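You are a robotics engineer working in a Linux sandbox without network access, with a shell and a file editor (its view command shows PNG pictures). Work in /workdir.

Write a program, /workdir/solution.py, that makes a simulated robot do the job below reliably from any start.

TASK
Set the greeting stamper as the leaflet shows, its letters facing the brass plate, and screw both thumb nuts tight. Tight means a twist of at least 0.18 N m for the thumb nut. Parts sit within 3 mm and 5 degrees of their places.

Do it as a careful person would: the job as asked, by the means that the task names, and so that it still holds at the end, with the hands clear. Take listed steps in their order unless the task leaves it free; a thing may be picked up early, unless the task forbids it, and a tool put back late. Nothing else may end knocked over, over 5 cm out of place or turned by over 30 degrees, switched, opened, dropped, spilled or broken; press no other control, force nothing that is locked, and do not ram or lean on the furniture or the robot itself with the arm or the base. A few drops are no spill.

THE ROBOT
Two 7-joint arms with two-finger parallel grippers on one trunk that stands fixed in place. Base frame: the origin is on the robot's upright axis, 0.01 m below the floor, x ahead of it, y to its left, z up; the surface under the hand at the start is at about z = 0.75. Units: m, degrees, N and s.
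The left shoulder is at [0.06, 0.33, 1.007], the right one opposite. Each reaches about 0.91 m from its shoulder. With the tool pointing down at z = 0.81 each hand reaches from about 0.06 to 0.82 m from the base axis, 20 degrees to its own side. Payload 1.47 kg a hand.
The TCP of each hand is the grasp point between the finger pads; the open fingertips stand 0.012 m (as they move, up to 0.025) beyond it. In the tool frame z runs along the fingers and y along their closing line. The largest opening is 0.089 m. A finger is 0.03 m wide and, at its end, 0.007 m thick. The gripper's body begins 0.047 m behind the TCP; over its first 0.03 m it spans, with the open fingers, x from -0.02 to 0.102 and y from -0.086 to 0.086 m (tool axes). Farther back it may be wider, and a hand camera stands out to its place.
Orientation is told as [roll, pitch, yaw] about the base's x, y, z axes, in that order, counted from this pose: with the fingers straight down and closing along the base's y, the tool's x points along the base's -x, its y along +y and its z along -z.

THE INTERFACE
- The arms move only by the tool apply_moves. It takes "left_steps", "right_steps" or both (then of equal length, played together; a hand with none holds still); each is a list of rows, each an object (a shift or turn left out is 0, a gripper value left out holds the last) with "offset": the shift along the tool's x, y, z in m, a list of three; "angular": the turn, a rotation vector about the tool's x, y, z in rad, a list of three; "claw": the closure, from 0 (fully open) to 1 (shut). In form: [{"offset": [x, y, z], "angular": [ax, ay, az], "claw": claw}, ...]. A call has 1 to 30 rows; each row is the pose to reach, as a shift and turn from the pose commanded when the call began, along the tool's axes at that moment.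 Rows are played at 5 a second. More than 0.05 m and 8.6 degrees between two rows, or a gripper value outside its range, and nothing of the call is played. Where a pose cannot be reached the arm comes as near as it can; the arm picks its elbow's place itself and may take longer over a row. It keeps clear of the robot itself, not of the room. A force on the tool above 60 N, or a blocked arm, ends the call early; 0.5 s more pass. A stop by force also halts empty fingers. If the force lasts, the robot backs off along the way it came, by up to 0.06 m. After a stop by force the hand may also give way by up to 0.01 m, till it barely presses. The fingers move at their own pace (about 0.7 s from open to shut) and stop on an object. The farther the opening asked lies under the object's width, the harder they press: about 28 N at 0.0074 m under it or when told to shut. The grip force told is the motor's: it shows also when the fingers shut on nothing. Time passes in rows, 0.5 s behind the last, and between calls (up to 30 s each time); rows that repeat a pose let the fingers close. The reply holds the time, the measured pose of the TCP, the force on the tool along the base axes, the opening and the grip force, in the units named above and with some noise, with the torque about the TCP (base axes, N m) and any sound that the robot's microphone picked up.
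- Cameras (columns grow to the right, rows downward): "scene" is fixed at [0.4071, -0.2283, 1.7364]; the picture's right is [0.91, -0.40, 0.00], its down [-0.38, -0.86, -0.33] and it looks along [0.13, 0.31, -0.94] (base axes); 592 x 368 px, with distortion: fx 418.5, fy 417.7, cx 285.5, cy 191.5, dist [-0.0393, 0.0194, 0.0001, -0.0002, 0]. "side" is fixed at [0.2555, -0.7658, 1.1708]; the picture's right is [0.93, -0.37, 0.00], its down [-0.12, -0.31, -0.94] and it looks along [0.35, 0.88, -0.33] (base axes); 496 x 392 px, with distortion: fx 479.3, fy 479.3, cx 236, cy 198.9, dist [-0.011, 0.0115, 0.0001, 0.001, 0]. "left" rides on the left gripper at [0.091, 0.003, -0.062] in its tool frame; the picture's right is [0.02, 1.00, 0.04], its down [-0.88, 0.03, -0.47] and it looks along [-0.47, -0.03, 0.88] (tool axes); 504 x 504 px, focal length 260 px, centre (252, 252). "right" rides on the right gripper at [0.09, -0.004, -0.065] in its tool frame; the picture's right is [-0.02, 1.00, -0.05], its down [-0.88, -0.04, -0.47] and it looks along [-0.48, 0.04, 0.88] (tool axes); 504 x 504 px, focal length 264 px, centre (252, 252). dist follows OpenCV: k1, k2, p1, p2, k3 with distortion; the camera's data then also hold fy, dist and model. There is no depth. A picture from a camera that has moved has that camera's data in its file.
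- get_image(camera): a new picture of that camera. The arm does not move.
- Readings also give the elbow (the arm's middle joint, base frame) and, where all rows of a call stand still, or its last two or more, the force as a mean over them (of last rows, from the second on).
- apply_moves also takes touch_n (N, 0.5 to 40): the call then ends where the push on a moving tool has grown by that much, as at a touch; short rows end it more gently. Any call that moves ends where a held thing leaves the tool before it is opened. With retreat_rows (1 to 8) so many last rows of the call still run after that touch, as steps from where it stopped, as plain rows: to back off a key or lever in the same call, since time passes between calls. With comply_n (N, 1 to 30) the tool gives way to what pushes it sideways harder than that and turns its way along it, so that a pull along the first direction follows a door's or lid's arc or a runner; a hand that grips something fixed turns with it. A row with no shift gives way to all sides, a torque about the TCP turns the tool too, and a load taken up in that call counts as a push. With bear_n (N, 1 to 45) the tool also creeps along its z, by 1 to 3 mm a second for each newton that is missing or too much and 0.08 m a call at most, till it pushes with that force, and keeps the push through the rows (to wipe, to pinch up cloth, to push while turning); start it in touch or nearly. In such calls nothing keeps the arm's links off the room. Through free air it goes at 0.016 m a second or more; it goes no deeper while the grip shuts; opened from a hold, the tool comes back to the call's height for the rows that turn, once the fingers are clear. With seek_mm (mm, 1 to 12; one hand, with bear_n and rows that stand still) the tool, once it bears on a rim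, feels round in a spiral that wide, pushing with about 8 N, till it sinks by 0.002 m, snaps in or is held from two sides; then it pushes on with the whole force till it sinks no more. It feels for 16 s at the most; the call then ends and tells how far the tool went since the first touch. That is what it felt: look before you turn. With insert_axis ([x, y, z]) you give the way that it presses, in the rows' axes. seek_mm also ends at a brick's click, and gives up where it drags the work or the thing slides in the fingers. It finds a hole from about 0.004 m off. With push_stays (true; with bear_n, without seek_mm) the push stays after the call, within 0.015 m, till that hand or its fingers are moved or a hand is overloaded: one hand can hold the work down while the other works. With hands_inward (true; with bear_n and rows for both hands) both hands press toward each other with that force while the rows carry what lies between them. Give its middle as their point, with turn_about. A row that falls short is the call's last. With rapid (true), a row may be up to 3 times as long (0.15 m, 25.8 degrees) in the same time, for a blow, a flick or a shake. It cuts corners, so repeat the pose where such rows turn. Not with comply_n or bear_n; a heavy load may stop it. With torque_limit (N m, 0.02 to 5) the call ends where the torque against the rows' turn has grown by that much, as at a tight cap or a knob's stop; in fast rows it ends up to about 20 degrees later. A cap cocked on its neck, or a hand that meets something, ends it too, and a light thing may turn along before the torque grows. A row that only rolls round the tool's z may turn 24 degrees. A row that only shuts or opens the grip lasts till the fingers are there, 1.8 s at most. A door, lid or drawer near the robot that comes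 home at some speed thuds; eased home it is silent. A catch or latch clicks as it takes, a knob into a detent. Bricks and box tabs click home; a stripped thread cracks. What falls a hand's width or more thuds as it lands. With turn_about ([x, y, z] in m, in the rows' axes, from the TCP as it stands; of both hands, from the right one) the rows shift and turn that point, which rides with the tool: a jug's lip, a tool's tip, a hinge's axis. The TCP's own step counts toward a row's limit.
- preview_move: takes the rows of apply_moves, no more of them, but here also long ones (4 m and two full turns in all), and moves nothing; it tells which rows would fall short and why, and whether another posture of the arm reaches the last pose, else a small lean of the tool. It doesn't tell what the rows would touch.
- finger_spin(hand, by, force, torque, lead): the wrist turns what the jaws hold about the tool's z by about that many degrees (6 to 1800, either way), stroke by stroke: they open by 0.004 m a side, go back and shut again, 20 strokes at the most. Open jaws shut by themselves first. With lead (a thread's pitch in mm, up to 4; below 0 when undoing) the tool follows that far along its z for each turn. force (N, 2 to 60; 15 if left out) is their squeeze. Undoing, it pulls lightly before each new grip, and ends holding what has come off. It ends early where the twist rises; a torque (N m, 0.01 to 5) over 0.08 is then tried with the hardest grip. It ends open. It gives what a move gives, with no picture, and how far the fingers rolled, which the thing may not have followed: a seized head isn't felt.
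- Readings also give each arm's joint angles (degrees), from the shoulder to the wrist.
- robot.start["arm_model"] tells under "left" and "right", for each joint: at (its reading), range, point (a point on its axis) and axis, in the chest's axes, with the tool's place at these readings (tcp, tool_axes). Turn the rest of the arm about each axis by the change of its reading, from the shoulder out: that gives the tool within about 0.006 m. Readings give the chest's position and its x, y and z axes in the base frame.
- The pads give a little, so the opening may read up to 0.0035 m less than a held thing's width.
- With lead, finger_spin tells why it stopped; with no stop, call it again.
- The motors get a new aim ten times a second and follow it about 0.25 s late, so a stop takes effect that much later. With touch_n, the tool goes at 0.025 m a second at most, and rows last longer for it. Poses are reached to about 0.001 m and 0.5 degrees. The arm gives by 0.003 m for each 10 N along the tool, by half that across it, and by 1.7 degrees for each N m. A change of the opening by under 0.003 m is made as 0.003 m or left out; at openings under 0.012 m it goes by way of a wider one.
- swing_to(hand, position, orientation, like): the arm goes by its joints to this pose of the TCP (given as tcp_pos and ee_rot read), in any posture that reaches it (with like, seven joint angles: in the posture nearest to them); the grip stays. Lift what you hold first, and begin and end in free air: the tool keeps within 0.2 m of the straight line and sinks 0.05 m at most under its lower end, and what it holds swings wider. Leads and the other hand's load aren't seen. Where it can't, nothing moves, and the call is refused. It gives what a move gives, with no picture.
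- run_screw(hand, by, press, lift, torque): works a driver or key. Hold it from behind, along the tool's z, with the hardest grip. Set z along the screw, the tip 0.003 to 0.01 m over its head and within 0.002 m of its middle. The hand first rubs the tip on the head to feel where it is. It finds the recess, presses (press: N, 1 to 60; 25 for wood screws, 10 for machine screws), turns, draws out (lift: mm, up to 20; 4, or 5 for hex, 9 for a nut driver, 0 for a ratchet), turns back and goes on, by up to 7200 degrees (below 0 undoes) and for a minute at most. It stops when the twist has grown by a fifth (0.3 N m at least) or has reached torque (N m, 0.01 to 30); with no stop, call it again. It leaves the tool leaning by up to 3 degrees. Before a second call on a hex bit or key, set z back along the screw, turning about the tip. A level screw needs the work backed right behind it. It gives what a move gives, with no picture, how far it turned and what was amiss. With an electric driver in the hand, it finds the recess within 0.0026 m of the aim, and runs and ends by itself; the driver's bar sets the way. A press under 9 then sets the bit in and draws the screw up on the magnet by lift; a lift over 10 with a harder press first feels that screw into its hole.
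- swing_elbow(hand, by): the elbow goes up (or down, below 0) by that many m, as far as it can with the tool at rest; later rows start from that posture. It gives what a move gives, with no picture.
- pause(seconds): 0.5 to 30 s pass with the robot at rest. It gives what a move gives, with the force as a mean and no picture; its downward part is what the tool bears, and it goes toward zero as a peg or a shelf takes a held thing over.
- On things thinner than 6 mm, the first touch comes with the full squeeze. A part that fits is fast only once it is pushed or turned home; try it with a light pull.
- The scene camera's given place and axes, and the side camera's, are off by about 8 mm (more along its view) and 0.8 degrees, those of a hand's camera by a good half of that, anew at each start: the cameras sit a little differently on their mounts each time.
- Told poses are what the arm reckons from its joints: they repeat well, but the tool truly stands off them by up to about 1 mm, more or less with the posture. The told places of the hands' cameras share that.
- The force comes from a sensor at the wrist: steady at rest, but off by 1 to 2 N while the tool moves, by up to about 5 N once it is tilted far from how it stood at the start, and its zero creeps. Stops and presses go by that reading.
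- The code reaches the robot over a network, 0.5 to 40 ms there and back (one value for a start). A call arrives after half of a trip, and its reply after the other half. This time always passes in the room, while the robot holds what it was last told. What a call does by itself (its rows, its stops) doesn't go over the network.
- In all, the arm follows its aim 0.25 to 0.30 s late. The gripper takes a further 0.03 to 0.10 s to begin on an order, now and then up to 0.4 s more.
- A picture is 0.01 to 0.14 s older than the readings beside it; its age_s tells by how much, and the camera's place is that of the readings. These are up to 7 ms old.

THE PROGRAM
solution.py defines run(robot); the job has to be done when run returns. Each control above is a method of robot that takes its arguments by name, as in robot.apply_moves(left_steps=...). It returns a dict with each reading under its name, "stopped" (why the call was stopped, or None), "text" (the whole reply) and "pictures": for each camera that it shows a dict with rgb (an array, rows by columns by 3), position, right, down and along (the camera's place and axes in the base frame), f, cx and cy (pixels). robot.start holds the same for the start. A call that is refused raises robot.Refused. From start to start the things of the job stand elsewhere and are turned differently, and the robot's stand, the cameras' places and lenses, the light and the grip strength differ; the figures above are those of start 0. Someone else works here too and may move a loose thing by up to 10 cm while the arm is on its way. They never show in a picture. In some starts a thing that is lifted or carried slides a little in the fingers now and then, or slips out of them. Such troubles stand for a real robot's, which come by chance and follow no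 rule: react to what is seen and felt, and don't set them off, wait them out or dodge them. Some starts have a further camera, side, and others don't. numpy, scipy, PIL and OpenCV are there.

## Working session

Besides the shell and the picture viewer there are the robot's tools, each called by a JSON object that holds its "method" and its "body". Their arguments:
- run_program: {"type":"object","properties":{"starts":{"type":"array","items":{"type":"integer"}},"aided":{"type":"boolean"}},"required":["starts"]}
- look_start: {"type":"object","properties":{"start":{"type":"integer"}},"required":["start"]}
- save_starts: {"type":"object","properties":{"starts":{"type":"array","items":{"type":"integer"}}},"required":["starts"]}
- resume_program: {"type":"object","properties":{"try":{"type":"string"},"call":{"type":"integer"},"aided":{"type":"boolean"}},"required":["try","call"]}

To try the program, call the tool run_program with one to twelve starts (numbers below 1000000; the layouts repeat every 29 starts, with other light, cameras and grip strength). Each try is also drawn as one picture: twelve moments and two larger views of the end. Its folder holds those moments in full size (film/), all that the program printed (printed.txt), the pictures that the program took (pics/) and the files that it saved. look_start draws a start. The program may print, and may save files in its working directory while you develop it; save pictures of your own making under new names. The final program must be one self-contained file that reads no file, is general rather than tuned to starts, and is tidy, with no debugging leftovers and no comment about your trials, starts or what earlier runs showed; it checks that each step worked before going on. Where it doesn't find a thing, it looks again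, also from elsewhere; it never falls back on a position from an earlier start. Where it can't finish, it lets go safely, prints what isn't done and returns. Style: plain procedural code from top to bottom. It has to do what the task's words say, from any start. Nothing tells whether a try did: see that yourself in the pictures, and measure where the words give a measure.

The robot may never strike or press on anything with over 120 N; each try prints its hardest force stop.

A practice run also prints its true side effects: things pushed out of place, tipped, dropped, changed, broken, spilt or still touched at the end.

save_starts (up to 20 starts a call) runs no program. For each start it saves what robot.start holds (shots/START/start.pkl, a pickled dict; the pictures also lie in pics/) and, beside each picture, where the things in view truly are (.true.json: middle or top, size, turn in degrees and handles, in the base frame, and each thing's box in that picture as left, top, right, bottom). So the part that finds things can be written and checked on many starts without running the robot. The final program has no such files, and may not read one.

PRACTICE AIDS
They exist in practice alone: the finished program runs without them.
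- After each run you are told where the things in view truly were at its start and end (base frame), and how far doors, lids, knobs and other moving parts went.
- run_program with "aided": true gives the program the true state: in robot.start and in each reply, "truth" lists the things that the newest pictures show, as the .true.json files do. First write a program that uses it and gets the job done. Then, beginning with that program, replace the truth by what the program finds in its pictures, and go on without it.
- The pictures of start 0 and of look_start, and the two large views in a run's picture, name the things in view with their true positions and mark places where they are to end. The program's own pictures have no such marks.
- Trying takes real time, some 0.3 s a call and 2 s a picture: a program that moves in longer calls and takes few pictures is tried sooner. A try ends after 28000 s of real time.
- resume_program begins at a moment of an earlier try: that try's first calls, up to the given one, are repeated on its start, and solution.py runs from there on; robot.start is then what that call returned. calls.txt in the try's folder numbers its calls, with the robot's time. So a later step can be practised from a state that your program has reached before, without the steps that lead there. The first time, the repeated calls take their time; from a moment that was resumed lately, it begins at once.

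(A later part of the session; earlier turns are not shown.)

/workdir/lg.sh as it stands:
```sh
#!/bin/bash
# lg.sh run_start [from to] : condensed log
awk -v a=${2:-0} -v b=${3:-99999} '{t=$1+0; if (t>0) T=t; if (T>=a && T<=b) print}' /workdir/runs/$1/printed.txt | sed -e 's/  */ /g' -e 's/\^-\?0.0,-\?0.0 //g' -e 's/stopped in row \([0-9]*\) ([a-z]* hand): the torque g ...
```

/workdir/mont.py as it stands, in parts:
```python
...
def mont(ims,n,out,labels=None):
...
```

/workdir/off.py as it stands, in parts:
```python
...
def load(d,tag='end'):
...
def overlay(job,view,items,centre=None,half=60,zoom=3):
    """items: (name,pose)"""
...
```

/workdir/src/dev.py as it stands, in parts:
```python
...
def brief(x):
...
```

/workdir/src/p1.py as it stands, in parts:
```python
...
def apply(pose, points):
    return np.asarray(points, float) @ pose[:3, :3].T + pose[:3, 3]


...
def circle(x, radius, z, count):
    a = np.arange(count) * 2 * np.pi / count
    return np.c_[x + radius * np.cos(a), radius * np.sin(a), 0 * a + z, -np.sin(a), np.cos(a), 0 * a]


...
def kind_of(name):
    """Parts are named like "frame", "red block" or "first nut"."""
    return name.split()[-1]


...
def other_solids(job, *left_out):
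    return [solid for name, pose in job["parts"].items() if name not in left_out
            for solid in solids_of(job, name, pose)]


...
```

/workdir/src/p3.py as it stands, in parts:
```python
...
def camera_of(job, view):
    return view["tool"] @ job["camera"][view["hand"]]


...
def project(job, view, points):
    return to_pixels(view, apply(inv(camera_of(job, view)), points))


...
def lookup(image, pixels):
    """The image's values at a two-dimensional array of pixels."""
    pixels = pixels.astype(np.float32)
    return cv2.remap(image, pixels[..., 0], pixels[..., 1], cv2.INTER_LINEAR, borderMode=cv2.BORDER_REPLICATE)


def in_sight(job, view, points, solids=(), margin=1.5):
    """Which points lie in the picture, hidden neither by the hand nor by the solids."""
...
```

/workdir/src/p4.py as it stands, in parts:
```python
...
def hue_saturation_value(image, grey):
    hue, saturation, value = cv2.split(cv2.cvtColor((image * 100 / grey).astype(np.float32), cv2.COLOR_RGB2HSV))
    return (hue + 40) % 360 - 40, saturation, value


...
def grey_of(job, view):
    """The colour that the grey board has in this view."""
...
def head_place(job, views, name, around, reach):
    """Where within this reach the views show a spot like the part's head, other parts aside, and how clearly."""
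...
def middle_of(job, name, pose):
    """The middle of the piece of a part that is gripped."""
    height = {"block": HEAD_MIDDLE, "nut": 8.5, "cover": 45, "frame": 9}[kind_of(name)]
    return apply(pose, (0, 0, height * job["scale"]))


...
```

{"method": "run_program", "body": {"starts": [6,11,13,14,17,18], "aided": true}}

```text
start 6: the program ran to its end; ended at 1284 s after 718 calls; force stops 0; side effects: none; picture: runs/053_start6/film.png
truly, at the start (base frame, m): stamper frame middle [0.583, 0.095, 0.768], turned 76.0 degrees; red type block middle [0.374, -0.105, 0.752], turned -59.0 degrees; orange type block middle [0.528, -0.039, 0.758], turned -6.0 degrees; green type block middle [0.484, 0.046, 0.758], turned -75.0 degrees; purple type block middle [0.624, 0.256, 0.758], turned 109.0 degrees; blue type block middle [0.483, -0.098, 0.758], turned -83.0 degrees; stamper cover middle [0.681, 0.032, 0.771], turned -69.0 degrees; thumb nut middle [0.667, -0.115, 0.749], turned -46.0 degrees; thumb nut middle [0.569, -0.316, 0.749], turned -128.0 degrees; stamper parts board middle [0.622, 0.008, 0.739], turned -92.0 degrees
truly, at the end (base frame, m): stamper frame middle [0.598, 0.001, 0.768], turned 90.0 degrees; red type block middle [0.598, -0.048, 0.759], turned 90.0 degrees; orange type block middle [0.598, -0.024, 0.759], turned 90.0 degrees; green type block middle [0.598, 0.001, 0.759], turned 90.0 degrees; purple type block middle [0.598, 0.025, 0.759], turned 90.0 degrees; blue type block middle [0.598, 0.05, 0.759], turned 90.0 degrees; stamper cover middle [0.598, 0.001, 0.803], turned -90.0 degrees; thumb nut middle [0.598, 0.08, 0.791], turned -123.0 degrees; thumb nut middle [0.598, -0.079, 0.792], turned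 -3.0 degrees; painted t-shirt middle [0.599, 0.58, 0.768], its own corners (two of the hem, then the upper outer ends) [[0.678, 0.582, 0.738], [0.605, 0.576, 0.738], [0.553, 0.68, 0.737], [0.651, 0.501, 0.737]], the middle of its top edge [0.516, 0.605, 0.741], 20% lying open
773.6 v-45.0,-0.3 y90.4> -> 0.20  <598.3 95.0 773.7 v-44.9,-0.3 y90.1>[0.4, -0.1, 0.4]
1050  pick left frame -> True  (frame <43.9 -0.1 88.3 v-0.0,-45.0 y0.0>) w46.8
1055   fit_part (view87) second nut -> (<597.3 -78.3 786.0 ^-0.0,0.0 y90.4> 0.79)  
1060   creep right <597.3 -78.3 815.9 v-0.0,0.0 y-144.9> -> 0.43  <597.2 -77.9 815.8 v-0.2,-0.2 y-145.1>[0.1, 0.2, 0.1]
1062  pick right second nut -> True  (second nut <-0.1 0.1 30.1 v-0.0,0.0 y124.7>) w26.5
~4 ~2 ~4 ~3 ~5 ~4 ~4 ~4 ~3 ~6 ~5 ~5 ~5 ~4 ~5 ~6 ~4 ~11 ~7 ~7 ~7 ~8 ~13 ~13 ~14 ~13 ~15 ~14 ~10 ~9 ~13 ~13 ~8 ~12 ~4 ~38 1139  spin_nut right second nut 3.94 -> 0.38  
1156 screw_down second nut 3.94 -> 0.38  
1165   fit_part (view88) frame -> (<596.8 1.9 742.2 ^-0.0,-0.0 y90.1> 0.81)  
1171   creep right <596.9 -91.6 773.7 v45.0,0.1 y-89.9> -> 0.44  <597.1 -91.7 773.3 v44.9,0.4 y-89.8>[0.1, 0.0, 0.0]
1172  pick right frame -> True  (frame <44.5 -0.4 88.2 v0.0,-45.0 y180.0>) w46.8
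1180   fit_part (view89) first nut -> (<598.7 80.2 785.6 ^0.0,0.0 y90.1> 0.89)  
1186   creep left <598.7 80.2 815.5 v0.0,0.0 y-64.9> -> 0.14  <598.8 80.2 815.6 v-0.1,0.2 y-65.0>[0.1, -0.1, 0.2]
1187  pick left first nut -> True  (first nut <0.0 0.1 29.9 v-0.0,0.0 y-155.0>) w26.0
~51 1194  spin_nut left first nut 3.48 -> 0.51  
1212 screw_down first nut 3.48 -> 0.51  
1222   fit_part (view90) frame -> (<598.1 1.3 742.2 ^0.0,-0.0 y90.1> 0.87)  
1227   creep left <597.9 94.9 773.7 v-45.0,-0.1 y90.1> -> 0.30  <598.1 94.9 773.9 v-45.1,-0.3 y90.2>[-0.2, -0.1, 0.1]
1228  pick left frame -> True  (frame <43.5 0.4 88.9 v-0.0,-45.0 y0.0>) w46.8
1234   fit_part (view91) second nut -> (<596.7 -78.0 785.1 ^-0.0,0.0 y90.1> 0.81)  
1239   creep right <596.7 -78.0 815.0 v-0.0,0.0 y-144.9> -> 0.24  <596.5 -77.9 814.9 v0.0,-0.2 y-144.8>[0.2, -0.1, 0.1]
1241  pick right second nut -> True  (second nut <-0.2 -0.1 29.9 v-0.0,0.0 y125.0>) w26.5
~59 1247  spin_nut right second nut 3.00 -> 0.59  
1263 screw_down second nut 3.00 -> 0.59  
1268  fit_part (view92) frame -> (<598.2 1.1 743.2 ^-0.0,-0.0 y89.8> 0.81)  
1268  fit_part (view92) first nut -> (<598.6 80.0 785.4 ^0.1,-0.0 y89.8> 0.89)  
1268 is_seated first nut <79.4 0.0 43.3 ^-0.0,0.0 y0.0> -> True  
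1280  fit_part (view93) frame -> (<596.6 1.8 742.3 ^-0.0,0.0 y89.8> 0.80)  
1280  fit_part (view93) second nut -> (<596.4 -77.9 784.5 ^0.0,0.4 y89.8> 0.87)  
1280 is_seated second nut <-79.4 0.0 42.9 ^-0.0,0.0 y0.0> -> True  
The stamper is set. The nuts bore 0.51 and 0.59 N m.
CHECKPOINT end 1283.7

start 11: the program ran to its end; ended at 1552 s after 895 calls; force stops 0; side effects: none; picture: runs/053_start11/film.png
truly, at the start (base frame, m): stamper frame middle [0.589, 0.104, 0.774], turned -84.0 degrees; red type block middle [0.532, 0.019, 0.765], turned -26.0 degrees; purple type block middle [0.392, 0.286, 0.759], turned 125.0 degrees; green type block middle [0.561, -0.062, 0.765], turned 26.0 degrees; blue type block middle [0.527, -0.181, 0.765], turned -59.0 degrees; orange type block middle [0.696, 0.331, 0.765], turned -68.0 degrees; stamper cover middle [0.66, 0.108, 0.777], turned -84.0 degrees; thumb nut middle [0.666, -0.036, 0.757], turned 58.0 degrees; thumb nut middle [0.597, -0.118, 0.757], turned 154.0 degrees; stamper parts board middle [0.634, 0.095, 0.748], turned -84.0 degrees
truly, at the end (base frame, m): stamper frame middle [0.601, 0.001, 0.774], turned -89.0 degrees; red type block middle [0.6, 0.046, 0.766], turned -89.0 degrees; purple type block middle [0.6, 0.024, 0.766], turned -89.0 degrees; green type block middle [0.601, 0.002, 0.766], turned -90.0 degrees; blue type block middle [0.601, -0.021, 0.766], turned -89.0 degrees; orange type block middle [0.601, -0.044, 0.766], turned -89.0 degrees; stamper cover middle [0.601, 0.001, 0.807], turned -89.0 degrees; thumb nut middle [0.6, 0.075, 0.796], turned -163.0 degrees; thumb nut middle [0.602, -0.072, 0.796], turned 51.0 degrees; painted t-shirt middle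 [0.535, 0.659, 0.776], its own corners (two of the hem, then the upper outer ends) [[0.614, 0.672, 0.746], [0.543, 0.656, 0.746], [0.477, 0.752, 0.746], [0.597, 0.588, 0.746]], the middle of its top edge [0.45, 0.673, 0.75], 20% lying open
9.6 76.8 821.4 v-0.0,0.0 y-65.4>[0.7, 0.7, -0.7]
1176  pick left first nut -> True  (first nut <-0.4 -0.1 29.8 v-0.0,0.0 y24.1>) w24.4
~4 ~5 ~5 ~4 ~4 ~4 ~6 ~6 ~5 ~4 ~5 ~5 ~7 ~8 ~7 ~7 ~6 ~7 ~8 ~10 ~14 ~13 ~8 ~14 ~9 ~7 ~8 ~9 ~11 ~13 ~11 ~11 ~15 ~21 ~10 ~19 ~14 ~14 ~25 ~11 ~15 ~23 ~11 ~21 ~21 ~9 ~19 ~10 ~10 ~23 ~8 ~17 ~23 ~9 ~14 ~20 ~9 ~19 ~14 1295  spin_nut left first nut 4.30 -> 0.25  
1314 screw_down first nut 4.30 -> 0.25  
1323   fit_part (view77) frame -> (<601.0 2.4 750.9 ^-0.0,0.0 y-89.4> 0.85)  
1329   creep left <600.1 90.3 782.7 v-45.0,-0.5 y90.6> -> 0.62  <600.3 90.0 783.2 v-44.9,-0.5 y90.3>[0.8, -1.4, -2.2]
1330  pick left frame -> True  (frame <39.5 -0.1 84.9 v0.0,-45.0 y180.0>) w43.2
1336   fit_part (view78) second nut -> (<601.9 -71.9 790.5 ^0.0,-0.0 y-89.4> 0.75)  
1341   creep right <601.9 -71.9 820.2 v0.0,-0.0 y-144.4> -> 0.23  <601.9 -71.7 820.3 v-0.1,0.0 y-144.4>[0.3, -0.3, -0.5]
1342  pick right second nut -> True  (second nut <0.1 -0.1 29.8 v-0.0,0.0 y-55.0>) w24.4
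~6 ~17 ~21 ~10 ~14 ~14 ~14 ~14 ~8 ~13 ~11 ~6 ~16 ~21 ~10 ~17 ~10 ~15 ~11 ~10 ~17 ~11 ~4 ~15 ~21 ~11 ~18 ~15 ~10 ~12 ~8 ~19 ~8 ~6 1409  spin_nut right second nut 3.00 -> 0.23  
1425 screw_down second nut 3.00 -> 0.23  
1435   fit_part (view79) frame -> (<601.1 1.3 750.1 ^0.0,0.0 y-89.6> 0.81)  
1440   creep right <601.6 -86.7 781.9 v45.0,0.3 y-89.6> -> 0.81  <600.9 -87.0 781.8 v44.8,0.2 y-89.8>[0.0, -0.7, -1.0]
1442  pick right frame -> True  (frame <40.5 -0.2 85.1 v-0.0,-45.0 y0.0>) w43.2
1450   fit_part (view80) first nut -> (<600.2 75.9 789.7 ^0.0,-0.0 y-89.6> 0.85)  
1456   creep left <600.2 75.9 819.4 v0.0,-0.0 y-65.3> -> 0.62  <599.9 75.7 818.9 v0.0,0.2 y-65.4>[0.5, 0.5, -1.0]
1457  pick left first nut -> True  (first nut <-0.1 0.1 29.3 v-0.0,0.0 y24.4>) w24.4
~11 ~20 ~10 ~14 ~24 ~8 ~19 ~25 ~11 ~21 ~19 ~12 ~19 ~13 ~12 ~24 ~11 ~16 ~23 ~10 ~21 ~21 ~8 ~17 ~13 ~13 ~22 ~9 1511  spin_nut left first nut 3.00 -> 0.24  
1527 screw_down first nut 3.00 -> 0.24  
1537  fit_part (view81) frame -> (<600.6 2.9 751.4 ^-0.0,0.0 y-89.3> 0.83)  
1537  fit_part (view81) first nut -> (<599.7 76.3 790.3 ^0.1,-0.0 y-89.3> 0.78)  
1537 is_seated first nut <-73.3 0.0 39.6 ^-0.0,0.0 y0.0> -> True  
1547  fit_part (view82) frame -> (<600.5 1.5 751.5 ^0.0,0.0 y-89.4> 0.75)  
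1547  fit_part (view82) second nut -> (<601.3 -71.8 790.4 ^-0.0,-0.1 y-89.4> 0.67)  
1547 is_seated second nut <73.3 0.0 39.6 ^-0.0,0.0 y0.0> -> True  
The stamper is set. The nuts bore 0.25 and 0.23 N m.
CHECKPOINT end 1552.2

start 13: the program ran to its end; ended at 1380 s after 793 calls; force stops 0; side effects: none; picture: runs/053_start13/film.png
truly, at the start (base frame, m): stamper frame middle [0.603, -0.024, 0.772], turned 73.0 degrees; red type block middle [0.701, 0.205, 0.761], turned 60.0 degrees; blue type block middle [0.553, 0.25, 0.761], turned 128.0 degrees; green type block middle [0.491, -0.053, 0.761], turned -32.0 degrees; orange type block middle [0.461, -0.27, 0.761], turned -121.0 degrees; purple type block middle [0.522, -0.121, 0.761], turned 14.0 degrees; stamper cover middle [0.766, 0.162, 0.775], turned -100.0 degrees; thumb nut middle [0.746, -0.159, 0.752], turned -145.0 degrees; thumb nut middle [0.648, -0.286, 0.752], turned -101.0 degrees; stamper parts board middle [0.629, 0.0, 0.742], turned -96.0 degrees
truly, at the end (base frame, m): stamper frame middle [0.6, 0.001, 0.772], turned 90.0 degrees; red type block middle [0.601, -0.051, 0.763], turned 90.0 degrees; blue type block middle [0.601, -0.025, 0.763], turned 90.0 degrees; green type block middle [0.6, 0.0, 0.763], turned 90.0 degrees; orange type block middle [0.6, 0.026, 0.763], turned 90.0 degrees; purple type block middle [0.6, 0.051, 0.763], turned 91.0 degrees; stamper cover middle [0.6, 0.0, 0.809], turned -90.0 degrees; thumb nut middle [0.6, 0.083, 0.796], turned -35.0 degrees; thumb nut middle [0.601, -0.082, 0.797], turned 173.0 degrees; painted t-shirt middle [0.655, 0.575, 0.771], its own corners (two of the hem, then the upper outer ends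) [[0.734, 0.572, 0.741], [0.662, 0.57, 0.741], [0.615, 0.677, 0.741], [0.703, 0.493, 0.741]], the middle of its top edge [0.574, 0.604, 0.745], 20% lying open
1.6 v0.1,-0.0 y-145.4>[-0.3, -0.3, 0.3]
1132  pick right first nut -> True  (first nut <0.2 0.1 30.4 v-0.0,0.0 y123.8>) w26.8
   STOP right stopped in row 3 (right hand): the torque grew by the amount asked; the commanded pose is now the measured one <601.7 -81.7 819.2 v0.0,-0.0 y78.6> <601.5 -81.7 821.4 v0.2,-0.1 y-146.4> [-0.7, 37.4, 30.9, 95.1, -22.6, 53.7, 5.0]
~19 ~17 ~10 ~13 ~20 ~12 ~20 ~17 ~14 ~12 ~12 ~19 ~15 ~12 ~14 ~18 ~22 ~10 ~15 ~18 ~15 ~13 ~6 ~17 ~23 ~11 ~27 1185  spin_nut right first nut 4.30 -> 0.28  
1202 screw_down first nut 4.30 -> 0.28  
1211   fit_part (view84) frame -> (<600.8 0.3 745.2 ^-0.0,0.0 y90.5> 0.85)  
1217   creep right <601.6 -95.9 776.5 v45.0,0.4 y-89.5> -> 0.24  <601.4 -95.8 776.7 v44.9,0.2 y-89.6>[-0.6, 1.3, -0.4]
1218  pick right frame -> True  (frame <45.9 -0.2 90.1 v0.0,-45.0 y180.0>) w48.4
1226   fit_part (view85) second nut -> (<599.4 83.3 789.7 ^-0.0,0.0 y90.5> 0.79)  
1234   creep left <599.4 83.3 819.7 v-0.0,0.0 y-64.6> -> 1.31  <599.0 83.7 818.5 v-0.1,-0.3 y-64.6>[-1.2, 1.2, 1.3]
1235  pick left second nut -> True  (second nut <-0.4 -0.1 28.8 v-0.0,0.0 y-155.0>) w27.3
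~21 ~28 1242  spin_nut left second nut 3.00 -> 0.29  
1260 screw_down second nut 3.00 -> 0.29  
1270   fit_part (view86) frame -> (<600.1 -1.0 745.3 ^0.0,0.0 y90.5> 0.86)  
1275   creep left <599.2 95.2 776.7 v-45.0,-0.4 y90.5> -> 0.51  <599.3 95.4 776.2 v-45.1,-0.0 y90.4>[-1.4, 1.0, 1.1]
1277  pick left frame -> True  (frame <46.2 0.3 90.0 v-0.0,-45.0 y0.0>) w48.9
1282   fit_part (view87) first nut -> (<601.8 -82.3 790.0 ^0.0,-0.0 y90.5> 0.80)  
1287   creep right <601.8 -82.3 820.0 v0.0,-0.0 y-145.5> -> 0.44  <602.2 -82.2 819.8 v0.2,0.2 y-145.2>[-0.6, 0.2, -0.3]
1289  pick right first nut -> True  (first nut <-0.5 0.2 30.1 v-0.0,0.0 y124.0>) w27.3
~14 ~21 ~20 ~18 ~20 ~7 ~17 ~11 ~17 ~21 ~7 ~18 ~15 ~4 ~15 ~2 ~12 ~20 ~8 ~22 ~18 ~10 ~20 ~6 ~14 ~27 1339  spin_nut right first nut 3.25 -> 0.29  
1355 screw_down first nut 3.25 -> 0.29  
1364  fit_part (view88) frame -> (<600.7 -0.1 745.8 ^0.0,-0.0 y90.3> 0.91)  
1364  fit_part (view88) first nut -> (<601.1 -82.1 790.1 ^-0.0,0.1 y90.3> 0.71)  
1364 is_seated first nut <-82.3 0.0 44.4 ^-0.0,0.0 y0.0> -> True  
1375  fit_part (view89) frame -> (<600.7 -0.4 745.4 ^-0.0,-0.0 y90.1> 0.86)  
1375  fit_part (view89) second nut -> (<600.6 82.1 789.4 ^-0.1,-0.2 y90.1> 0.81)  
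1375 is_seated second nut <82.3 0.0 44.4 ^-0.0,0.0 y0.0> -> True  
The stamper is set. The nuts bore 0.29 and 0.29 N m.
CHECKPOINT end 1380.3

start 14: the program ran to its end; ended at 425 s after 234 calls; force stops 0; side effects: none; picture: runs/053_start14/film.png
truly, at the start (base frame, m): stamper frame middle [0.653, 0.111, 0.763], turned 97.0 degrees; red type block middle [0.551, -0.199, 0.753], turned -64.0 degrees; blue type block middle [0.52, 0.181, 0.753], turned -165.0 degrees; green type block middle [0.685, 0.337, 0.753], turned -91.0 degrees; orange type block middle [0.521, 0.249, 0.753], turned -23.0 degrees; purple type block middle [0.547, -0.1, 0.753], turned 163.0 degrees; stamper cover middle [0.751, -0.005, 0.766], turned -86.0 degrees; thumb nut middle [0.641, -0.049, 0.743], turned -107.0 degrees; thumb nut middle [0.624, -0.257, 0.743], turned 3.0 degrees; stamper parts board middle [0.66, 0.065, 0.734], turned -87.0 degrees
truly, at the end (base frame, m): stamper frame middle [0.653, 0.111, 0.763], turned 97.0 degrees; red type block middle [0.579, 0.08, 0.753], turned -45.0 degrees; blue type block middle [0.52, 0.181, 0.753], turned -165.0 degrees; green type block middle [0.685, 0.337, 0.753], turned -91.0 degrees; orange type block middle [0.521, 0.249, 0.753], turned -23.0 degrees; purple type block middle [0.547, -0.1, 0.753], turned 163.0 degrees; stamper cover middle [0.751, -0.005, 0.766], turned -86.0 degrees; thumb nut middle [0.641, -0.049, 0.743], turned -107.0 degrees; thumb nut middle [0.624, -0.257, 0.743], turned 3.0 degrees; painted t-shirt middle [0.586, 0.632, 0.763], its own corners (two of the hem, then the upper outer ends) [[0.664, 0.641, 0.732], [0.593, 0.629, 0.732], [0.531, 0.728, 0.732],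 [0.645, 0.558, 0.732]], the middle of its top edge [0.501, 0.65, 0.736], 20% lying open
_any_pose (view31 view32) blue block -> None  
 223   fit_any_pose (view31 view32 view33) blue block -> <519.6 180.3 736.1 ^-0.0,-0.0 y-165.1>  
 223  examine blue block <522.2 183.6 736.3 ^-0.0,0.0 y0.0> -> True  <519.6 180.3 736.1 ^-0.0,-0.0 y-165.1>
 223 locate blue block -> True  
 233   fit_any_pose (view34 view35) orange block -> None  
 239   fit_any_pose (view34 view35 view36) orange block -> <520.8 248.6 736.1 ^-0.0,-0.0 y-22.5>  
 239  examine orange block <523.5 249.8 736.3 ^-0.0,0.0 y0.0> -> True  <520.8 248.6 736.1 ^-0.0,-0.0 y-22.5>
 239 locate orange block -> True  
 249   fit_any_pose (view37 view38) green block -> <684.6 336.6 735.8 ^-0.0,0.0 y-91.1>  
 249  examine green block <687.0 338.9 736.3 ^-0.0,0.0 y0.0> -> True  <684.6 336.6 735.8 ^-0.0,0.0 y-91.1>
 249 locate green block -> True  
CHECKPOINT red 249.2
 249  is_seated red block <-50.2 0.0 1.4 ^-0.0,0.0 y0.0> -> False  
 249  choose_grip red block -> (right <-7.0 0.0 42.8 v-0.0,0.0 y0.0> 29.27)  
 261   fit_part (view39) red block -> (<551.0 -198.3 736.4 ^-0.0,-0.0 y-64.1> 0.87)  
 266   creep right <547.9 -192.0 779.2 v-0.0,-0.0 y-64.1> -> 0.26  <548.0 -192.2 779.3 v-0.1,0.2 y-63.9>[-0.4, -0.3, -0.3]
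 268  pick right red block -> True  (red block <-6.7 0.1 42.9 v-0.0,0.0 y0.0>) w29.3
 278    fit_part (view40) red block -> (<658.6 60.0 806.5 ^-0.2,-0.0 y96.8> 0.18)  
 278    fit_part (view40) red block -> (<658.5 60.2 803.0 ^-0.2,-0.0 y96.8> 0.68)  
 278   check_hold  -> False  <-7.1 0.1 46.3 v-0.0,0.0 y0.0> w29.3
 278  insert right -> False  
 289   creep right <574.1 84.3 790.8 v-0.0,-0.0 y-45.0> -> 0.43  <574.5 84.3 790.9 v0.1,-0.2 y-45.0>[-0.3, -0.5, -0.3]
 292   creep right <574.1 84.3 779.8 v-0.0,-0.0 y-45.0> -> 3.47  <574.5 84.5 783.2 v0.1,-0.2 y-45.0>[-0.3, -0.3, 0.3]
 298  set_aside right -> None  
 308   examine red block <579.7 79.7 736.9 ^0.1,-0.2 y-45.0> -> False  <579.7 79.7 736.9 ^0.1,-0.2 y-45.0>
 322   examine red block <565.7 86.7 730.9 ^-0.0,0.0 y0.0> -> False  <579.7 79.7 736.9 ^0.1,-0.2 y-45.0>
 336   examine red block <565.7 86.7 735.9 ^-0.0,0.0 y0.0> -> False  <579.7 79.7 736.9 ^0.1,-0.2 y-45.0>
 381   examine red block <583.8 83.7 736.4 ^-0.0,0.0 y0.0> -> False  <579.7 79.7 736.9 ^0.1,-0.2 y-45.0>
 421   examine red block <583.9 83.7 736.4 ^-0.0,0.0 y0.0> -> False  <579.7 79.7 736.9 ^0.1,-0.2 y-45.0>
 421  locate red block -> False [2s] 
 421 fit_in red block -> False [4s] 
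Not done: the red block is not in its place. In place: nothing.
CHECKPOINT end 425.1

start 17: the program ran to its end; ended at 1783 s after 1007 calls; force stops 0; side effects: none; picture: runs/053_start17/film.png
truly, at the start (base frame, m): stamper frame middle [0.643, -0.04, 0.76], turned -93.0 degrees; red type block middle [0.558, 0.251, 0.751], turned -165.0 degrees; purple type block middle [0.509, -0.32, 0.751], turned 163.0 degrees; green type block middle [0.548, 0.067, 0.751], turned 173.0 degrees; blue type block middle [0.568, -0.149, 0.751], turned 179.0 degrees; orange type block middle [0.64, 0.187, 0.751], turned -39.0 degrees; stamper cover middle [0.778, 0.016, 0.763], turned -115.0 degrees; thumb nut middle [0.644, -0.185, 0.743], turned -86.0 degrees; thumb nut middle [0.685, -0.293, 0.743], turned -50.0 degrees; stamper parts board middle [0.673, -0.021, 0.734], turned -95.0 degrees
truly, at the end (base frame, m): stamper frame middle [0.602, 0.0, 0.76], turned -89.0 degrees; red type block middle [0.601, 0.045, 0.752], turned -90.0 degrees; purple type block middle [0.602, 0.022, 0.752], turned -89.0 degrees; green type block middle [0.602, 0.0, 0.752], turned -89.0 degrees; blue type block middle [0.602, -0.022, 0.752], turned -89.0 degrees; orange type block middle [0.602, -0.044, 0.752], turned -90.0 degrees; stamper cover middle [0.602, 0.0, 0.793], turned 91.0 degrees; thumb nut middle [0.601, 0.073, 0.782], turned -8.0 degrees; thumb nut middle [0.602, -0.072, 0.782], turned -68.0 degrees; painted t-shirt middle [0.692, 0.571, 0.763], its own corners (two of the hem, then the upper outer ends) [[0.771, 0.568, 0.733], [0.698, 0.566, 0.732], [0.652, 0.673, 0.732], [0.739, 0.489, 0.732]], the middle of its top edge [0.611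, 0.601, 0.736], 20% lying open
v-0.0,0.1 y-65.3>[-0.2, 0.0, 1.1]
1399  pick left first nut -> True  (first nut <0.4 0.1 29.6 v-0.0,0.0 y24.0>) w23.9
~5 ~4 ~4 ~6 ~6 ~5 ~6 ~7 ~7 ~12 ~7 ~8 ~9 ~9 ~8 ~10 ~10 ~10 ~11 ~10 ~13 ~14 ~12 ~17 ~8 ~10 ~17 ~12 ~14 ~10 ~18 ~13 ~10 ~18 ~8 ~10 ~15 ~19 ~13 ~21 ~7 ~16 ~10 ~13 ~20 ~9 ~10 ~18 ~17 ~13 ~18 ~10 ~16 ~9 ~12 ~21 ~3 ~11 ~19 ~16 1525  spin_nut left first nut 4.46 -> 0.20  
1544 screw_down first nut 4.46 -> 0.20  
1553   fit_part (view100) frame -> (<601.0 1.0 738.3 ^0.0,0.0 y-89.6> 0.82)  
1559   creep left <600.5 87.7 770.1 v-45.0,-0.3 y90.4> -> 0.59  <600.8 87.2 770.1 v-45.2,-0.4 y90.3>[0.1, -2.0, -0.3]
1560  pick left frame -> True  (frame <38.2 0.0 83.5 v0.0,-45.0 y180.0>) w42.8
1566   fit_part (view101) second nut -> (<601.5 -71.6 777.1 ^0.0,-0.0 y-89.6> 0.82)  
1571   creep right <601.5 -71.6 806.7 v0.0,-0.0 y-144.4> -> 0.55  <601.4 -71.8 806.2 v0.3,-0.1 y-144.3>[0.3, 0.3, -0.1]
1572  pick right second nut -> True  (second nut <0.1 -0.0 29.9 v-0.0,0.0 y-54.8>) w23.5
~14 ~19 ~6 ~17 ~14 ~11 ~19 ~12 ~17 ~15 ~13 ~13 ~22 ~8 ~17 ~19 ~8 ~17 ~10 ~17 ~10 ~9 ~9 ~21 ~8 ~18 ~16 ~13 ~18 ~12 ~14 ~11 ~8 1634  spin_nut right second nut 3.00 -> 0.21  
1654 screw_down second nut 3.00 -> 0.21  
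1663   fit_part (view102) frame -> (<601.8 1.6 738.3 ^0.0,0.0 y-89.4> 0.85)  
1668   creep right <602.7 -85.1 770.2 v45.0,0.5 y-89.4> -> 0.61  <602.5 -84.8 769.7 v45.0,0.5 y-89.5>[0.2, 0.5, 0.1]
1670  pick right frame -> True  (frame <38.7 -0.0 83.3 v-0.0,-45.0 y0.0>) w42.8
1678   fit_part (view103) first nut -> (<600.5 73.4 777.2 ^-0.0,-0.0 y-89.4> 0.72)  
1684   creep left <600.5 73.4 806.8 v-0.0,-0.0 y-65.4> -> 0.52  <600.3 73.6 806.3 v0.3,0.1 y-65.4>[-0.4, 0.1, 0.9]
1686  pick left first nut -> True  (first nut <-0.1 -0.1 30.8 v-0.0,0.0 y24.0>) w23.5
~5 ~14 ~16 ~10 ~15 ~11 ~19 ~10 ~8 ~21 ~9 ~12 ~16 ~15 ~12 ~19 ~2 ~19 ~14 ~12 ~19 ~9 ~12 ~19 ~13 ~15 ~22 ~11 ~19 ~11 1742  spin_nut left first nut 3.00 -> 0.21  
1760 screw_down first nut 3.00 -> 0.21  
1769  fit_part (view104) frame -> (<600.7 0.4 739.0 ^-0.0,0.0 y-89.4> 0.80)  
1769  fit_part (view104) first nut -> (<599.9 72.2 777.2 ^0.1,0.1 y-89.4> 0.72)  
1769 is_seated first nut <-71.9 0.0 38.8 ^-0.0,0.0 y0.0> -> True  
1779  fit_part (view105) frame -> (<601.4 0.4 739.5 ^0.0,0.0 y-89.5> 0.82)  
1779  fit_part (view105) second nut -> (<602.0 -71.2 777.8 ^0.0,0.3 y-89.5> 0.83)  
1779 is_seated second nut <71.9 0.0 38.8 ^-0.0,0.0 y0.0> -> True  
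The stamper is set. The nuts bore 0.21 and 0.21 N m.
CHECKPOINT end 1782.7

start 18: the program ran to its end; ended at 1251 s after 723 calls; force stops 0; side effects: none; picture: runs/053_start18/film.png
truly, at the start (base frame, m): stamper frame middle [0.616, 0.14, 0.777], turned 90.0 degrees; red type block middle [0.586, 0.359, 0.768], turned -51.0 degrees; purple type block middle [0.494, 0.189, 0.768], turned 17.0 degrees; blue type block middle [0.604, -0.208, 0.768], turned 5.0 degrees; orange type block middle [0.544, 0.007, 0.768], turned 175.0 degrees; green type block middle [0.483, 0.32, 0.768], turned 47.0 degrees; stamper cover middle [0.699, 0.137, 0.78], turned 95.0 degrees; thumb nut middle [0.76, 0.17, 0.76], turned -128.0 degrees; thumb nut middle [0.655, -0.183, 0.76], turned -158.0 degrees; stamper parts board middle [0.636, 0.115, 0.751], turned -83.0 degrees
truly, at the end (base frame, m): stamper frame middle [0.6, -0.001, 0.777], turned 91.0 degrees; red type block middle [0.6, -0.046, 0.77], turned 90.0 degrees; purple type block middle [0.6, -0.024, 0.77], turned 91.0 degrees; blue type block middle [0.599, -0.001, 0.77], turned 91.0 degrees; orange type block middle [0.599, 0.022, 0.77], turned 91.0 degrees; green type block middle [0.599, 0.044, 0.77], turned 91.0 degrees; stamper cover middle [0.599, -0.001, 0.81], turned 91.0 degrees; thumb nut middle [0.599, 0.072, 0.799], turned -12.0 degrees; thumb nut middle [0.6, -0.074, 0.799], turned 122.0 degrees; painted t-shirt middle [0.535, 0.675, 0.78], its own corners (two of the hem, then the upper outer ends) [[0.613, 0.688, 0.75], [0.542, 0.672, 0.75], [0.475, 0.767, 0.749], [0.598, 0.604, 0.749]], the middle of its top edge [0.449, 0.688, 0.753], 20% lying open; stamper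 parts board middle [0.636, 0.115, 0.751], turned -83.0 degrees
754.2 ^-0.0,-0.0 y90.4> 0.90)  
1055   creep left <599.7 87.9 786.0 v-45.0,-0.3 y90.4> -> 0.43  <600.0 88.0 786.3 v-45.0,-0.3 y90.2>[0.6, 0.7, 0.1]
1056  pick left frame -> True  (frame <39.5 -0.2 84.8 v-0.0,-45.0 y0.0>) w43.3
1061   fit_part (view80) first nut -> (<600.2 -73.9 794.0 ^0.0,0.0 y90.4> 0.82)  
1067   creep right <600.2 -73.9 823.7 v0.0,0.0 y-144.6> -> 0.36  <599.9 -74.0 823.5 v-0.0,-0.1 y-144.7>[1.1, -0.3, 0.8]
1068  pick right first nut -> True  (first nut <0.2 -0.1 29.6 v-0.0,0.0 y125.0>) w24.4
~8 ~7 ~8 ~5 ~7 ~6 ~7 ~8 ~5 ~8 ~10 ~9 ~12 ~9 ~14 ~14 ~25 ~28 ~36 1104  spin_nut right first nut 3.30 -> 0.34  
1122 screw_down first nut 3.30 -> 0.34  
1131   fit_part (view81) frame -> (<599.8 -0.7 754.1 ^0.0,-0.0 y90.1> 0.80)  
1136   creep right <600.1 -88.5 785.9 v45.0,0.1 y-89.9> -> 0.33  <600.3 -88.4 785.7 v44.9,0.3 y-89.8>[2.6, -2.1, 2.4]
1138  pick right frame -> True  (frame <39.3 0.1 84.3 v0.0,-45.0 y180.0>) w43.3
1146   fit_part (view82) second nut -> (<599.8 72.3 793.6 ^0.0,0.0 y90.1> 0.91)  
1151   creep left <599.8 72.3 823.2 v0.0,0.0 y-65.5> -> 0.44  <599.5 72.4 822.9 v-0.0,0.0 y-65.4>[0.6, 0.2, -0.1]
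1153  pick left second nut -> True  (second nut <-0.4 0.0 29.4 v-0.0,0.0 y-155.6>) w23.9
~32 1159  spin_nut left second nut 3.00 -> 0.28  
1178 screw_down second nut 3.00 -> 0.28  
1188   fit_part (view83) frame -> (<599.4 -0.6 754.1 ^-0.0,-0.0 y90.1> 0.88)  
1193   creep left <599.2 87.2 785.9 v-45.0,-0.1 y90.1> -> 0.73  <598.6 87.3 785.5 v-45.1,-0.2 y90.3>[0.8, 0.4, -0.1]
1194  pick left frame -> True  (frame <39.7 0.3 84.5 v-0.0,-45.0 y0.0>) w43.3
1200   fit_part (view84) first nut -> (<599.7 -74.0 793.6 ^0.0,0.0 y90.1> 0.79)  
1206   creep right <599.7 -74.0 823.2 v0.0,0.0 y-144.6> -> 0.32  <599.5 -73.9 823.4 v-0.0,0.0 y-144.5>[1.3, -0.2, 0.7]
1207  pick right first nut -> True  (first nut <0.1 -0.1 29.8 v-0.0,0.0 y125.3>) w24.4
~31 1213  spin_nut right first nut 3.00 -> 0.29  
1229 screw_down first nut 3.00 -> 0.29  
1238  fit_part (view85) frame -> (<598.8 -0.4 754.1 ^-0.0,-0.0 y90.7> 0.84)  
1238  fit_part (view85) first nut -> (<599.7 -73.7 793.3 ^0.1,0.2 y90.7> 0.68)  
1238 is_seated first nut <-73.2 0.0 39.5 ^-0.0,0.0 y0.0> -> True  
1247  fit_part (view86) frame -> (<599.4 -0.4 754.8 ^-0.0,-0.0 y90.6> 0.88)  
1247  fit_part (view86) second nut -> (<598.7 72.5 793.5 ^0.1,0.2 y90.6> 0.71)  
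1247 is_seated second nut <73.2 0.0 39.5 ^-0.0,0.0 y0.0> -> True  
The stamper is set. The nuts bore 0.34 and 0.31 N m.
CHECKPOINT end 1251.3
```

```bash
cd /workdir && W=170 ./lg.sh 053_start14 0 250 | head -60; cat > t26.py <<'E'
from off import *
job,V=load('runs/053_start14')
print({k:brief(v) for k,v in job['parts'].items()})
name='red block';rough=job['parts'][name]
middle=middle_of(job,name,rough)
print(head_place(job,[V[41]],name,middle,44), grey_of(job,V[41]))
mont([overlay(job,V[n],[(name,rough)],half=150,zoom=1.5) for n in (41,42,43,44)],4,'v/a.png',['41','42','43','44'])
E
python t26.py
```

```text
 49 calibrate_on_frame (view1 view2 view3 view4 view6 view7 view8) -> (0.93 ) [3s] 1.0000
 49 calibrate_on_frame (view1 view2 view3 view4 view6 view7 view8) -> (0.73 ) [3s] 1.0000
 49 calibrate_on_frame (view1 view2 view3 view4 view6 view7 view8) -> (0.53 ) [3s] 1.0000
 49 calibrate_on_frame (view1 view2 view3 view4 view6 view7 view8) -> (0.22 ) [3s] 1.0000
 49 study_table -> True [28s] 
 91 calibrate_on_frame (view11 view12 view13) -> (0.93 ) [3s] 1.0484
 119 calibrate_on_frame (view14 view15 view16) -> (0.90 ) [3s] 1.0475
 133 fit_part (view17 view18) frame -> (<652.1 110.1 736.3 y96.9> 0.86) 
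 133 plate_score -> 0.37 
 133 plate_score -> 0.04 
 133 find_plate -> True 
 137 read_order -> (red block blue block green block orange block purple block) 
 146 fit_part (view20) first nut -> (<623.6 -257.0 737.0 y0.0> 0.79) 
 151 fit_part (view20 view21) first nut -> (<623.8 -257.1 736.6 y-0.0> 0.81) 
 151 examine first nut <624.0 -258.0 736.3 y0.0> -> True <623.8 -257.1 736.6 y-0.0>
 151 locate first nut -> True 
 163 fit_any_pose (view22 view23) red block -> <551.2 -198.3 736.4 y-64.2> 
 163 examine red block <554.2 -202.7 736.3 y0.0> -> True <551.2 -198.3 736.4 y-64.2>
 163 locate red block -> True 
 175 fit_any_pose (view24 view25) purple block -> None 
 181 fit_any_pose (view24 view25 view26) purple block -> <547.1 -99.8 736.4 y162.3> 
 181 examine purple block <549.3 -103.9 736.3 y0.0> -> True <547.1 -99.8 736.4 y162.3>
 181 locate purple block -> True 
 186 fit_part (view27) second nut -> (<641.5 -49.3 736.6 y-0.0> 0.84) 
 191 fit_part (view27 view28) second nut -> (<641.5 -49.1 736.3 y0.0> 0.83) 
 191 examine second nut <642.0 -50.0 736.3 y0.0> -> True <641.5 -49.1 736.3 y0.0>
 191 locate second nut -> True 
 197 fit_part (view29) cover -> (<750.2 -4.7 737.0 y93.7> 0.98) 
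 202 fit_part (view29 view30) cover -> (<750.9 -4.8 736.0 y93.7> 0.84) 
 202 examine cover <746.0 -6.0 736.3 y95.0> -> True <750.9 -4.8 736.0 y93.7>
 202 locate cover -> True 
 217 fit_any_pose (view31 view32) blue block -> None 
 223 fit_any_pose (view31 view32 view33) blue block -> <519.6 180.3 736.1 y-165.1> 
 223 examine blue block <522.2 183.6 736.3 y0.0> -> True <519.6 180.3 736.1 y-165.1>
 223 locate blue block -> True 
 233 fit_any_pose (view34 view35) orange block -> None 
 239 fit_any_pose (view34 view35 view36) orange block -> <520.8 248.6 736.1 y-22.5> 
 239 examine orange block <523.5 249.8 736.3 y0.0> -> True <520.8 248.6 736.1 y-22.5>
 239 locate orange block -> True 
 249 fit_any_pose (view37 view38) green block -> <684.6 336.6 735.8 y-91.1> 
 249 examine green block <687.0 338.9 736.3 y0.0> -> True <684.6 336.6 735.8 y-91.1>
 249 locate green block -> True 
CHECKPOINT red 249.2
 249 is_seated red block <-50.2 0.0 1.4 y0.0> -> False 
 249 choose_grip red block -> (right <-7.0 0.0 42.8 v-0.0,0.0 y0.0> 29.27) 
{'frame': '<652.1 110.1 736.3 ^-0.0,0.0 y96.9>', 'red block': '<579.7 79.7 736.9 ^0.1,-0.2 y-45.0>', 'orange block': '<520.8 248.6 736.1 ^-0.0,-0.0 y-22.5>', 'green block': '<684.6 336.6 735.8 ^-0.0,0.0 y-91.1>', 'blue block': '<519.6 180.3 736.1 ^-0.0,-0.0 y-165.1>', 'purple block': '<547.1 -99.8 736.4 ^-0.0,-0.0 y162.3>', 'cover': '<750.9 -4.8 736.0 ^0.0,-0.0 y93.7>', 'first nut': '<623.8 -257.1 736.6 ^-0.0,-0.0 y-0.0>', 'second nut': '<641.5 -49.1 736.3 ^0.0,0.0 y0.0>'}
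(array([553.27,  66.41, 794.42]), np.float64(0.00974957924336195)) [107.16 102.86  89.66]
```

View /workdir/v/a.png

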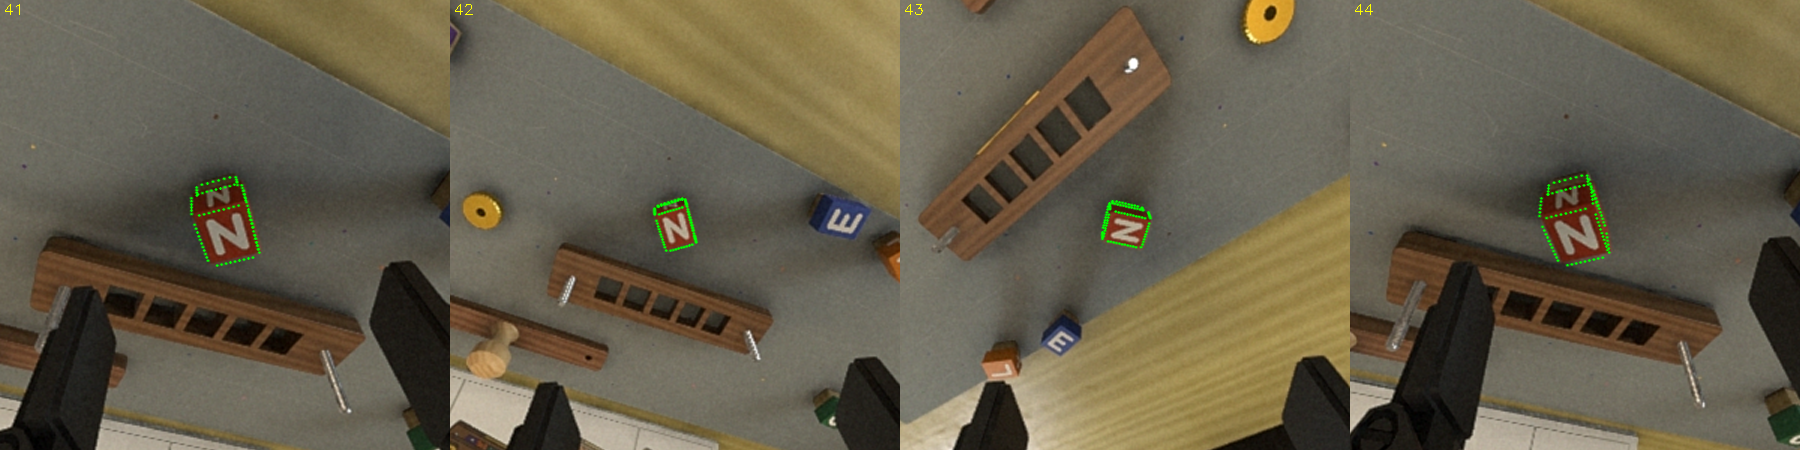

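```bash
cd /workdir && cat > t26.py <<'E'
from off import *
import json
R={}
def rimpts():
    pts=[]
    for x in np.linspace(-9.3,9.3,9):
        for y in (-12.3,12.3): pts.append((x,y,30))
    for y in np.linspace(-11,11,9):
        for x in (-9.5,9.5): pts.append((x,y,30))
    return np.array(pts)
out=[]
for d in sys.argv[2:]:
    job,V=load('runs/'+d,'red')
    N=len(job['views'])
    for n in range(1,N+1):
        v=V[n]
        if v['opening']<80: continue
        g=grey_of(job,v)
        for name,pose in job['parts'].items():
            k=kind_of(name)
            if name not in job['examined'] and k!='frame': continue
            pts={'block':rimpts(),'nut':circle(0,8,12.9,16)[:,:3],'frame':np.array([(x,y,15.5) for x in range(-88,89,11) for y in (-18,18)]),'cover':circle(0,6,56,12)[:,:3]}[k]
            P_=apply(pose,pts*job['scale'])
            s=in_sight(job,v,P_,other_solids(job,name))
            if s.mean()<0.7: continue
            c=np.median(lookup(v['image'],project(job,v,P_[s])[None])[0],0)
            out.append((d,n,v['hand'],name,c,np.array(g),norm(camera_of(job,v)[:3,3]-pose[:3,3])))
        del v['image'],v['rgb']
pickle.dump(out,open(sys.argv[1],'wb'))
E
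export OMP_NUM_THREADS=1
python t26.py v/c1.pkl 053_start6 053_start11 053_start13 053_start14 053_start17 053_start18 052_start8 052_start2 052_start4 052_start5 052_start9 > a.txt 2>&1 &
python t26.py v/c2.pkl 035_start10 035_start12 035_start15 035_start16 035_start20 035_start26 029_start1 023_start22 023_start27 022_start0 022_start3 > b.txt 2>&1; wait; cat a.txt b.txt
cat > t27.py <<'E'
from off import *
D=pickle.load(open('v/c1.pkl','rb'))+pickle.load(open('v/c2.pkl','rb'))
keys=sorted({(r[0],r[2]) for r in D},key=lambda k:(int(k[0].split('start')[1]),k[1]))
for k in keys:
    rows=[r for r in D if (r[0],r[2])==k]
    g=np.median([r[5] for r in rows],0)
    s='%2s%s g%.2f,%.2f,%3.0f'%(k[0].split('start')[1],k[1][0],g[0]/g[1],g[2]/g[1],g[1])
    for nm in ('red block','orange block','frame','nut','cover'):
        h=np.array([[x[0,0] for x in hue_saturation_value(r[4][None,None],r[5])] for r in rows if r[3].endswith(nm) and r[6]<330])
        s+=' | '+('%3.0f..%3.0f s%.2f..%.2f'%(*np.percentile(h[:,0],(5,95)),*np.percentile(h[:,1],(10,90))) if len(h) else ' '*20).replace('0.','.').replace('...','0..')
    print(s)
E
python t27.py
```

```text
 0l g1.05,0.99,102 |                      |  22.. 25 s.70..78 |  25.. 27 s.420..48 |                      |  34.. 35 s.370..42
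 0r g1.03,0.94,102 |  -3.. 29 s.020..73 |  17.. 19 s.690..77 |  22.. 23 s.420..49 |  36.. 39 s.650..71 |  28.. 28 s.430..43
 1l g0.93,0.96,103 |                      |                      |  19.. 21 s.360..40 |  35.. 36 s.630..63 |  25.. 28 s.370..40
 1r g0.94,0.96,113 |  -2..  0 s.610..75 |  18.. 21 s.740..82 |  23.. 25 s.420..45 |  36..177 s.070..71 |  29.. 29 s.440..44
 2l g0.89,0.94,116 |  -3.. -1 s.610..72 |                      |  15.. 20 s.370..43 |                      |  27.. 30 s.440..47
 2r g1.01,0.90,109 |  -5.. -4 s.620..69 |  16.. 19 s.710..78 |  16.. 18 s.390..45 |  35.. 41 s.640..75 |  28.. 29 s.430..44
 3l g0.89,0.91,113 |  -4.. -4 s.740..76 |                      |  19.. 22 s.390..44 |  35.. 35 s.650..65 |  3.. 30 s.390..39
 3r g1.04,0.96,104 |  -1.. -1 s.680..68 |  18.. 20 s.720..82 |  18.. 22 s.410..53 |  36.. 41 s.690..77 |  3.. 32 s.440..49
 4l g0.97,1.00, 97 |                      |                      |  19.. 22 s.390..42 |                      |  31.. 33 s.410..43
 4r g0.92,1.04,113 |   6..  8 s.680..75 |  23.. 24 s.710..79 |  21.. 22 s.40..44 |  39.. 40 s.730..74 |                     
 5l g1.01,0.97,124 |   ..  1 s.660..72 |  2.. 20 s.720..72 |  2.. 22 s.450..51 |                      |  27.. 30 s.460..50
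 5r g0.91,0.93,136 |  -4.. -3 s.60..63 |  16.. 18 s.630..67 |  15.. 20 s.360..44 |  32.. 33 s.620..66 |  26.. 26 s.40..41
 6l g1.00,0.89,100 |                      |  2.. 24 s.670..72 |  23.. 28 s.390..49 |  37.. 38 s.630..63 |  32.. 34 s.460..50
 6r g1.00,0.89, 93 |  -6.. -2 s.620..76 |  14.. 18 s.680..74 |  23.. 24 s.470..53 |  33.. 35 s.660..74 |  31.. 32 s.480..49
 8l g0.92,1.03,133 |                      |  17.. 22 s.570..77 |  18.. 21 s.40..44 |                      |  31.. 31 s.450..50
 8r g0.92,1.06,126 |   3..  4 s.610..72 |  16.. 18 s.440..46 |  19.. 21 s.420..44 |  39.. 41 s.710..75 |  28.. 31 s.380..44
 9l g0.95,0.98, 99 |   ..  4 s.660..71 |  2.. 21 s.760..82 |  21.. 26 s.380..50 |  37.. 44 s.660..74 |   9..103 s.010..52
 9r g0.98,1.07,112 |                      |                      |  18.. 21 s.350..44 |  33.. 35 s.690..71 | -28.. 16 s.020..31
10l g0.97,0.98, 95 |  -2..  0 s.520..68 |  2.. 21 s.650..68 |  14.. 17 s.370..43 |  38.. 40 s.640..67 |  29.. 30 s.380..41
10r g0.96,0.90,106 |                      |  22.. 24 s.720..80 |  17.. 18 s.390..43 |  4.. 43 s.670..71 |                     
11l g0.92,0.94,131 |   1..  3 s.610..67 |  21.. 22 s.710..76 |  23.. 25 s.410..46 |  42..273 s.00..65 |  31.. 32 s.370..43
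11r g1.06,0.99,129 |  -4..  0 s.490..66 |                      |  21.. 22 s.430..44 |  36..120 s.010..66 |  3.. 30 s.380..39
12l g0.96,0.93,101 |                      |                      |  21.. 24 s.390..42 |                      |  29.. 29 s.410..41
12r g0.90,0.88,104 |   1..  5 s.670..76 |  21.. 24 s.750..83 |  23.. 25 s.440..50 |  39.. 45 s.650..76 |  28.. 30 s.420..46
13l g1.03,0.99,105 |  -1.. -0 s.620..66 |                      |  18.. 21 s.350..40 |  39.. 39 s.690..69 |  31.. 34 s.370..41
13r g0.94,0.91,123 |                      |  -8..230 s.020..70 |  18.. 20 s.370..43 |  38.. 40 s.710..75 |                     
14l g1.03,0.88,104 |                      |  28.. 30 s.740..82 |  24.. 27 s.450..50 |  41.. 42 s.720..76 |  31.. 32 s.460..47
14r g1.11,0.88,106 |   5..  6 s.690..76 |                      |  17.. 21 s.440..50 |  37.. 39 s.730..78 |  26.. 27 s.430..44
15l g0.92,0.95,124 |                      |  21.. 23 s.690..83 |  18.. 20 s.420..45 |  14..161 s.00..48 |  25.. 26 s.470..48
15r g0.89,1.04,138 |   3..  6 s.660..70 |                      |  18.. 21 s.330..41 |  -5..168 s.00..65 |                     
16l g0.94,0.97,103 |   8..  9 s.720..76 |  26.. 30 s.750..88 |  23.. 26 s.440..52 |                      |  31.. 33 s.450..47
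16r g0.99,0.94,112 |                      |  29.. 29 s.750..75 |  24.. 25 s.470..49 |  4.. 42 s.730..77 |  3.. 30 s.40..40
17l g1.03,0.97,106 |   2..  4 s.570..70 |  22.. 23 s.70..79 |  22.. 24 s.440..47 |  4.. 41 s.720..75 |  27.. 29 s.440..47
17r g0.97,0.98,111 |                      |                      |  19.. 22 s.40..46 |  38.. 41 s.660..71 |  28.. 28 s.450..45
18l g1.03,0.99,104 |   3..  4 s.650..76 |  22.. 24 s.740..85 |  17.. 21 s.380..46 |  37.. 38 s.720..74 |  28.. 30 s.420..46
18r g0.89,1.00,110 |                      |  19.. 19 s.730..73 |  15.. 17 s.440..47 |  34.. 36 s.730..77 |  26.. 27 s.450..47
20l g0.92,1.00, 88 |  -2..  5 s.580..66 |  -3..153 s.020..74 |  2.. 23 s.410..45 |  36.. 37 s.630..66 |  31.. 31 s.470..47
20r g0.95,0.97,107 |   ..  5 s.60..70 | -21.. 57 s.00..51 |  22.. 23 s.420..46 |  37.. 38 s.640..68 |  33.. 33 s.460..46
22l g0.93,0.91,120 |   2..  3 s.650..71 |  22.. 22 s.730..74 |  17.. 20 s.350..42 |  4.. 40 s.590..59 |  27.. 28 s.410..42
22r g0.99,0.95,115 |                      |                      |  17.. 18 s.350..42 |  35.. 37 s.620..66 |  28.. 28 s.380..41
26l g0.96,0.95,116 |  -5.. -2 s.50..62 |  15.. 17 s.590..69 |  18.. 21 s.410..47 |                      |  3.. 30 s.460..48
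26r g0.94,0.86,138 |                      |                      |  2.. 22 s.440..48 |  36.. 47 s.610..71 |                     
27l g0.92,1.00,116 |                      |  22.. 23 s.510..52 |  14.. 18 s.360..40 |  35.. 35 s.620..62 |  29.. 31 s.380..41
27r g0.91,0.98,114 |   7.. 10 s.630..74 |  23.. 25 s.730..80 |  19.. 21 s.410..45 |  38.. 44 s.650..72 |  33.. 34 s.450..45
```

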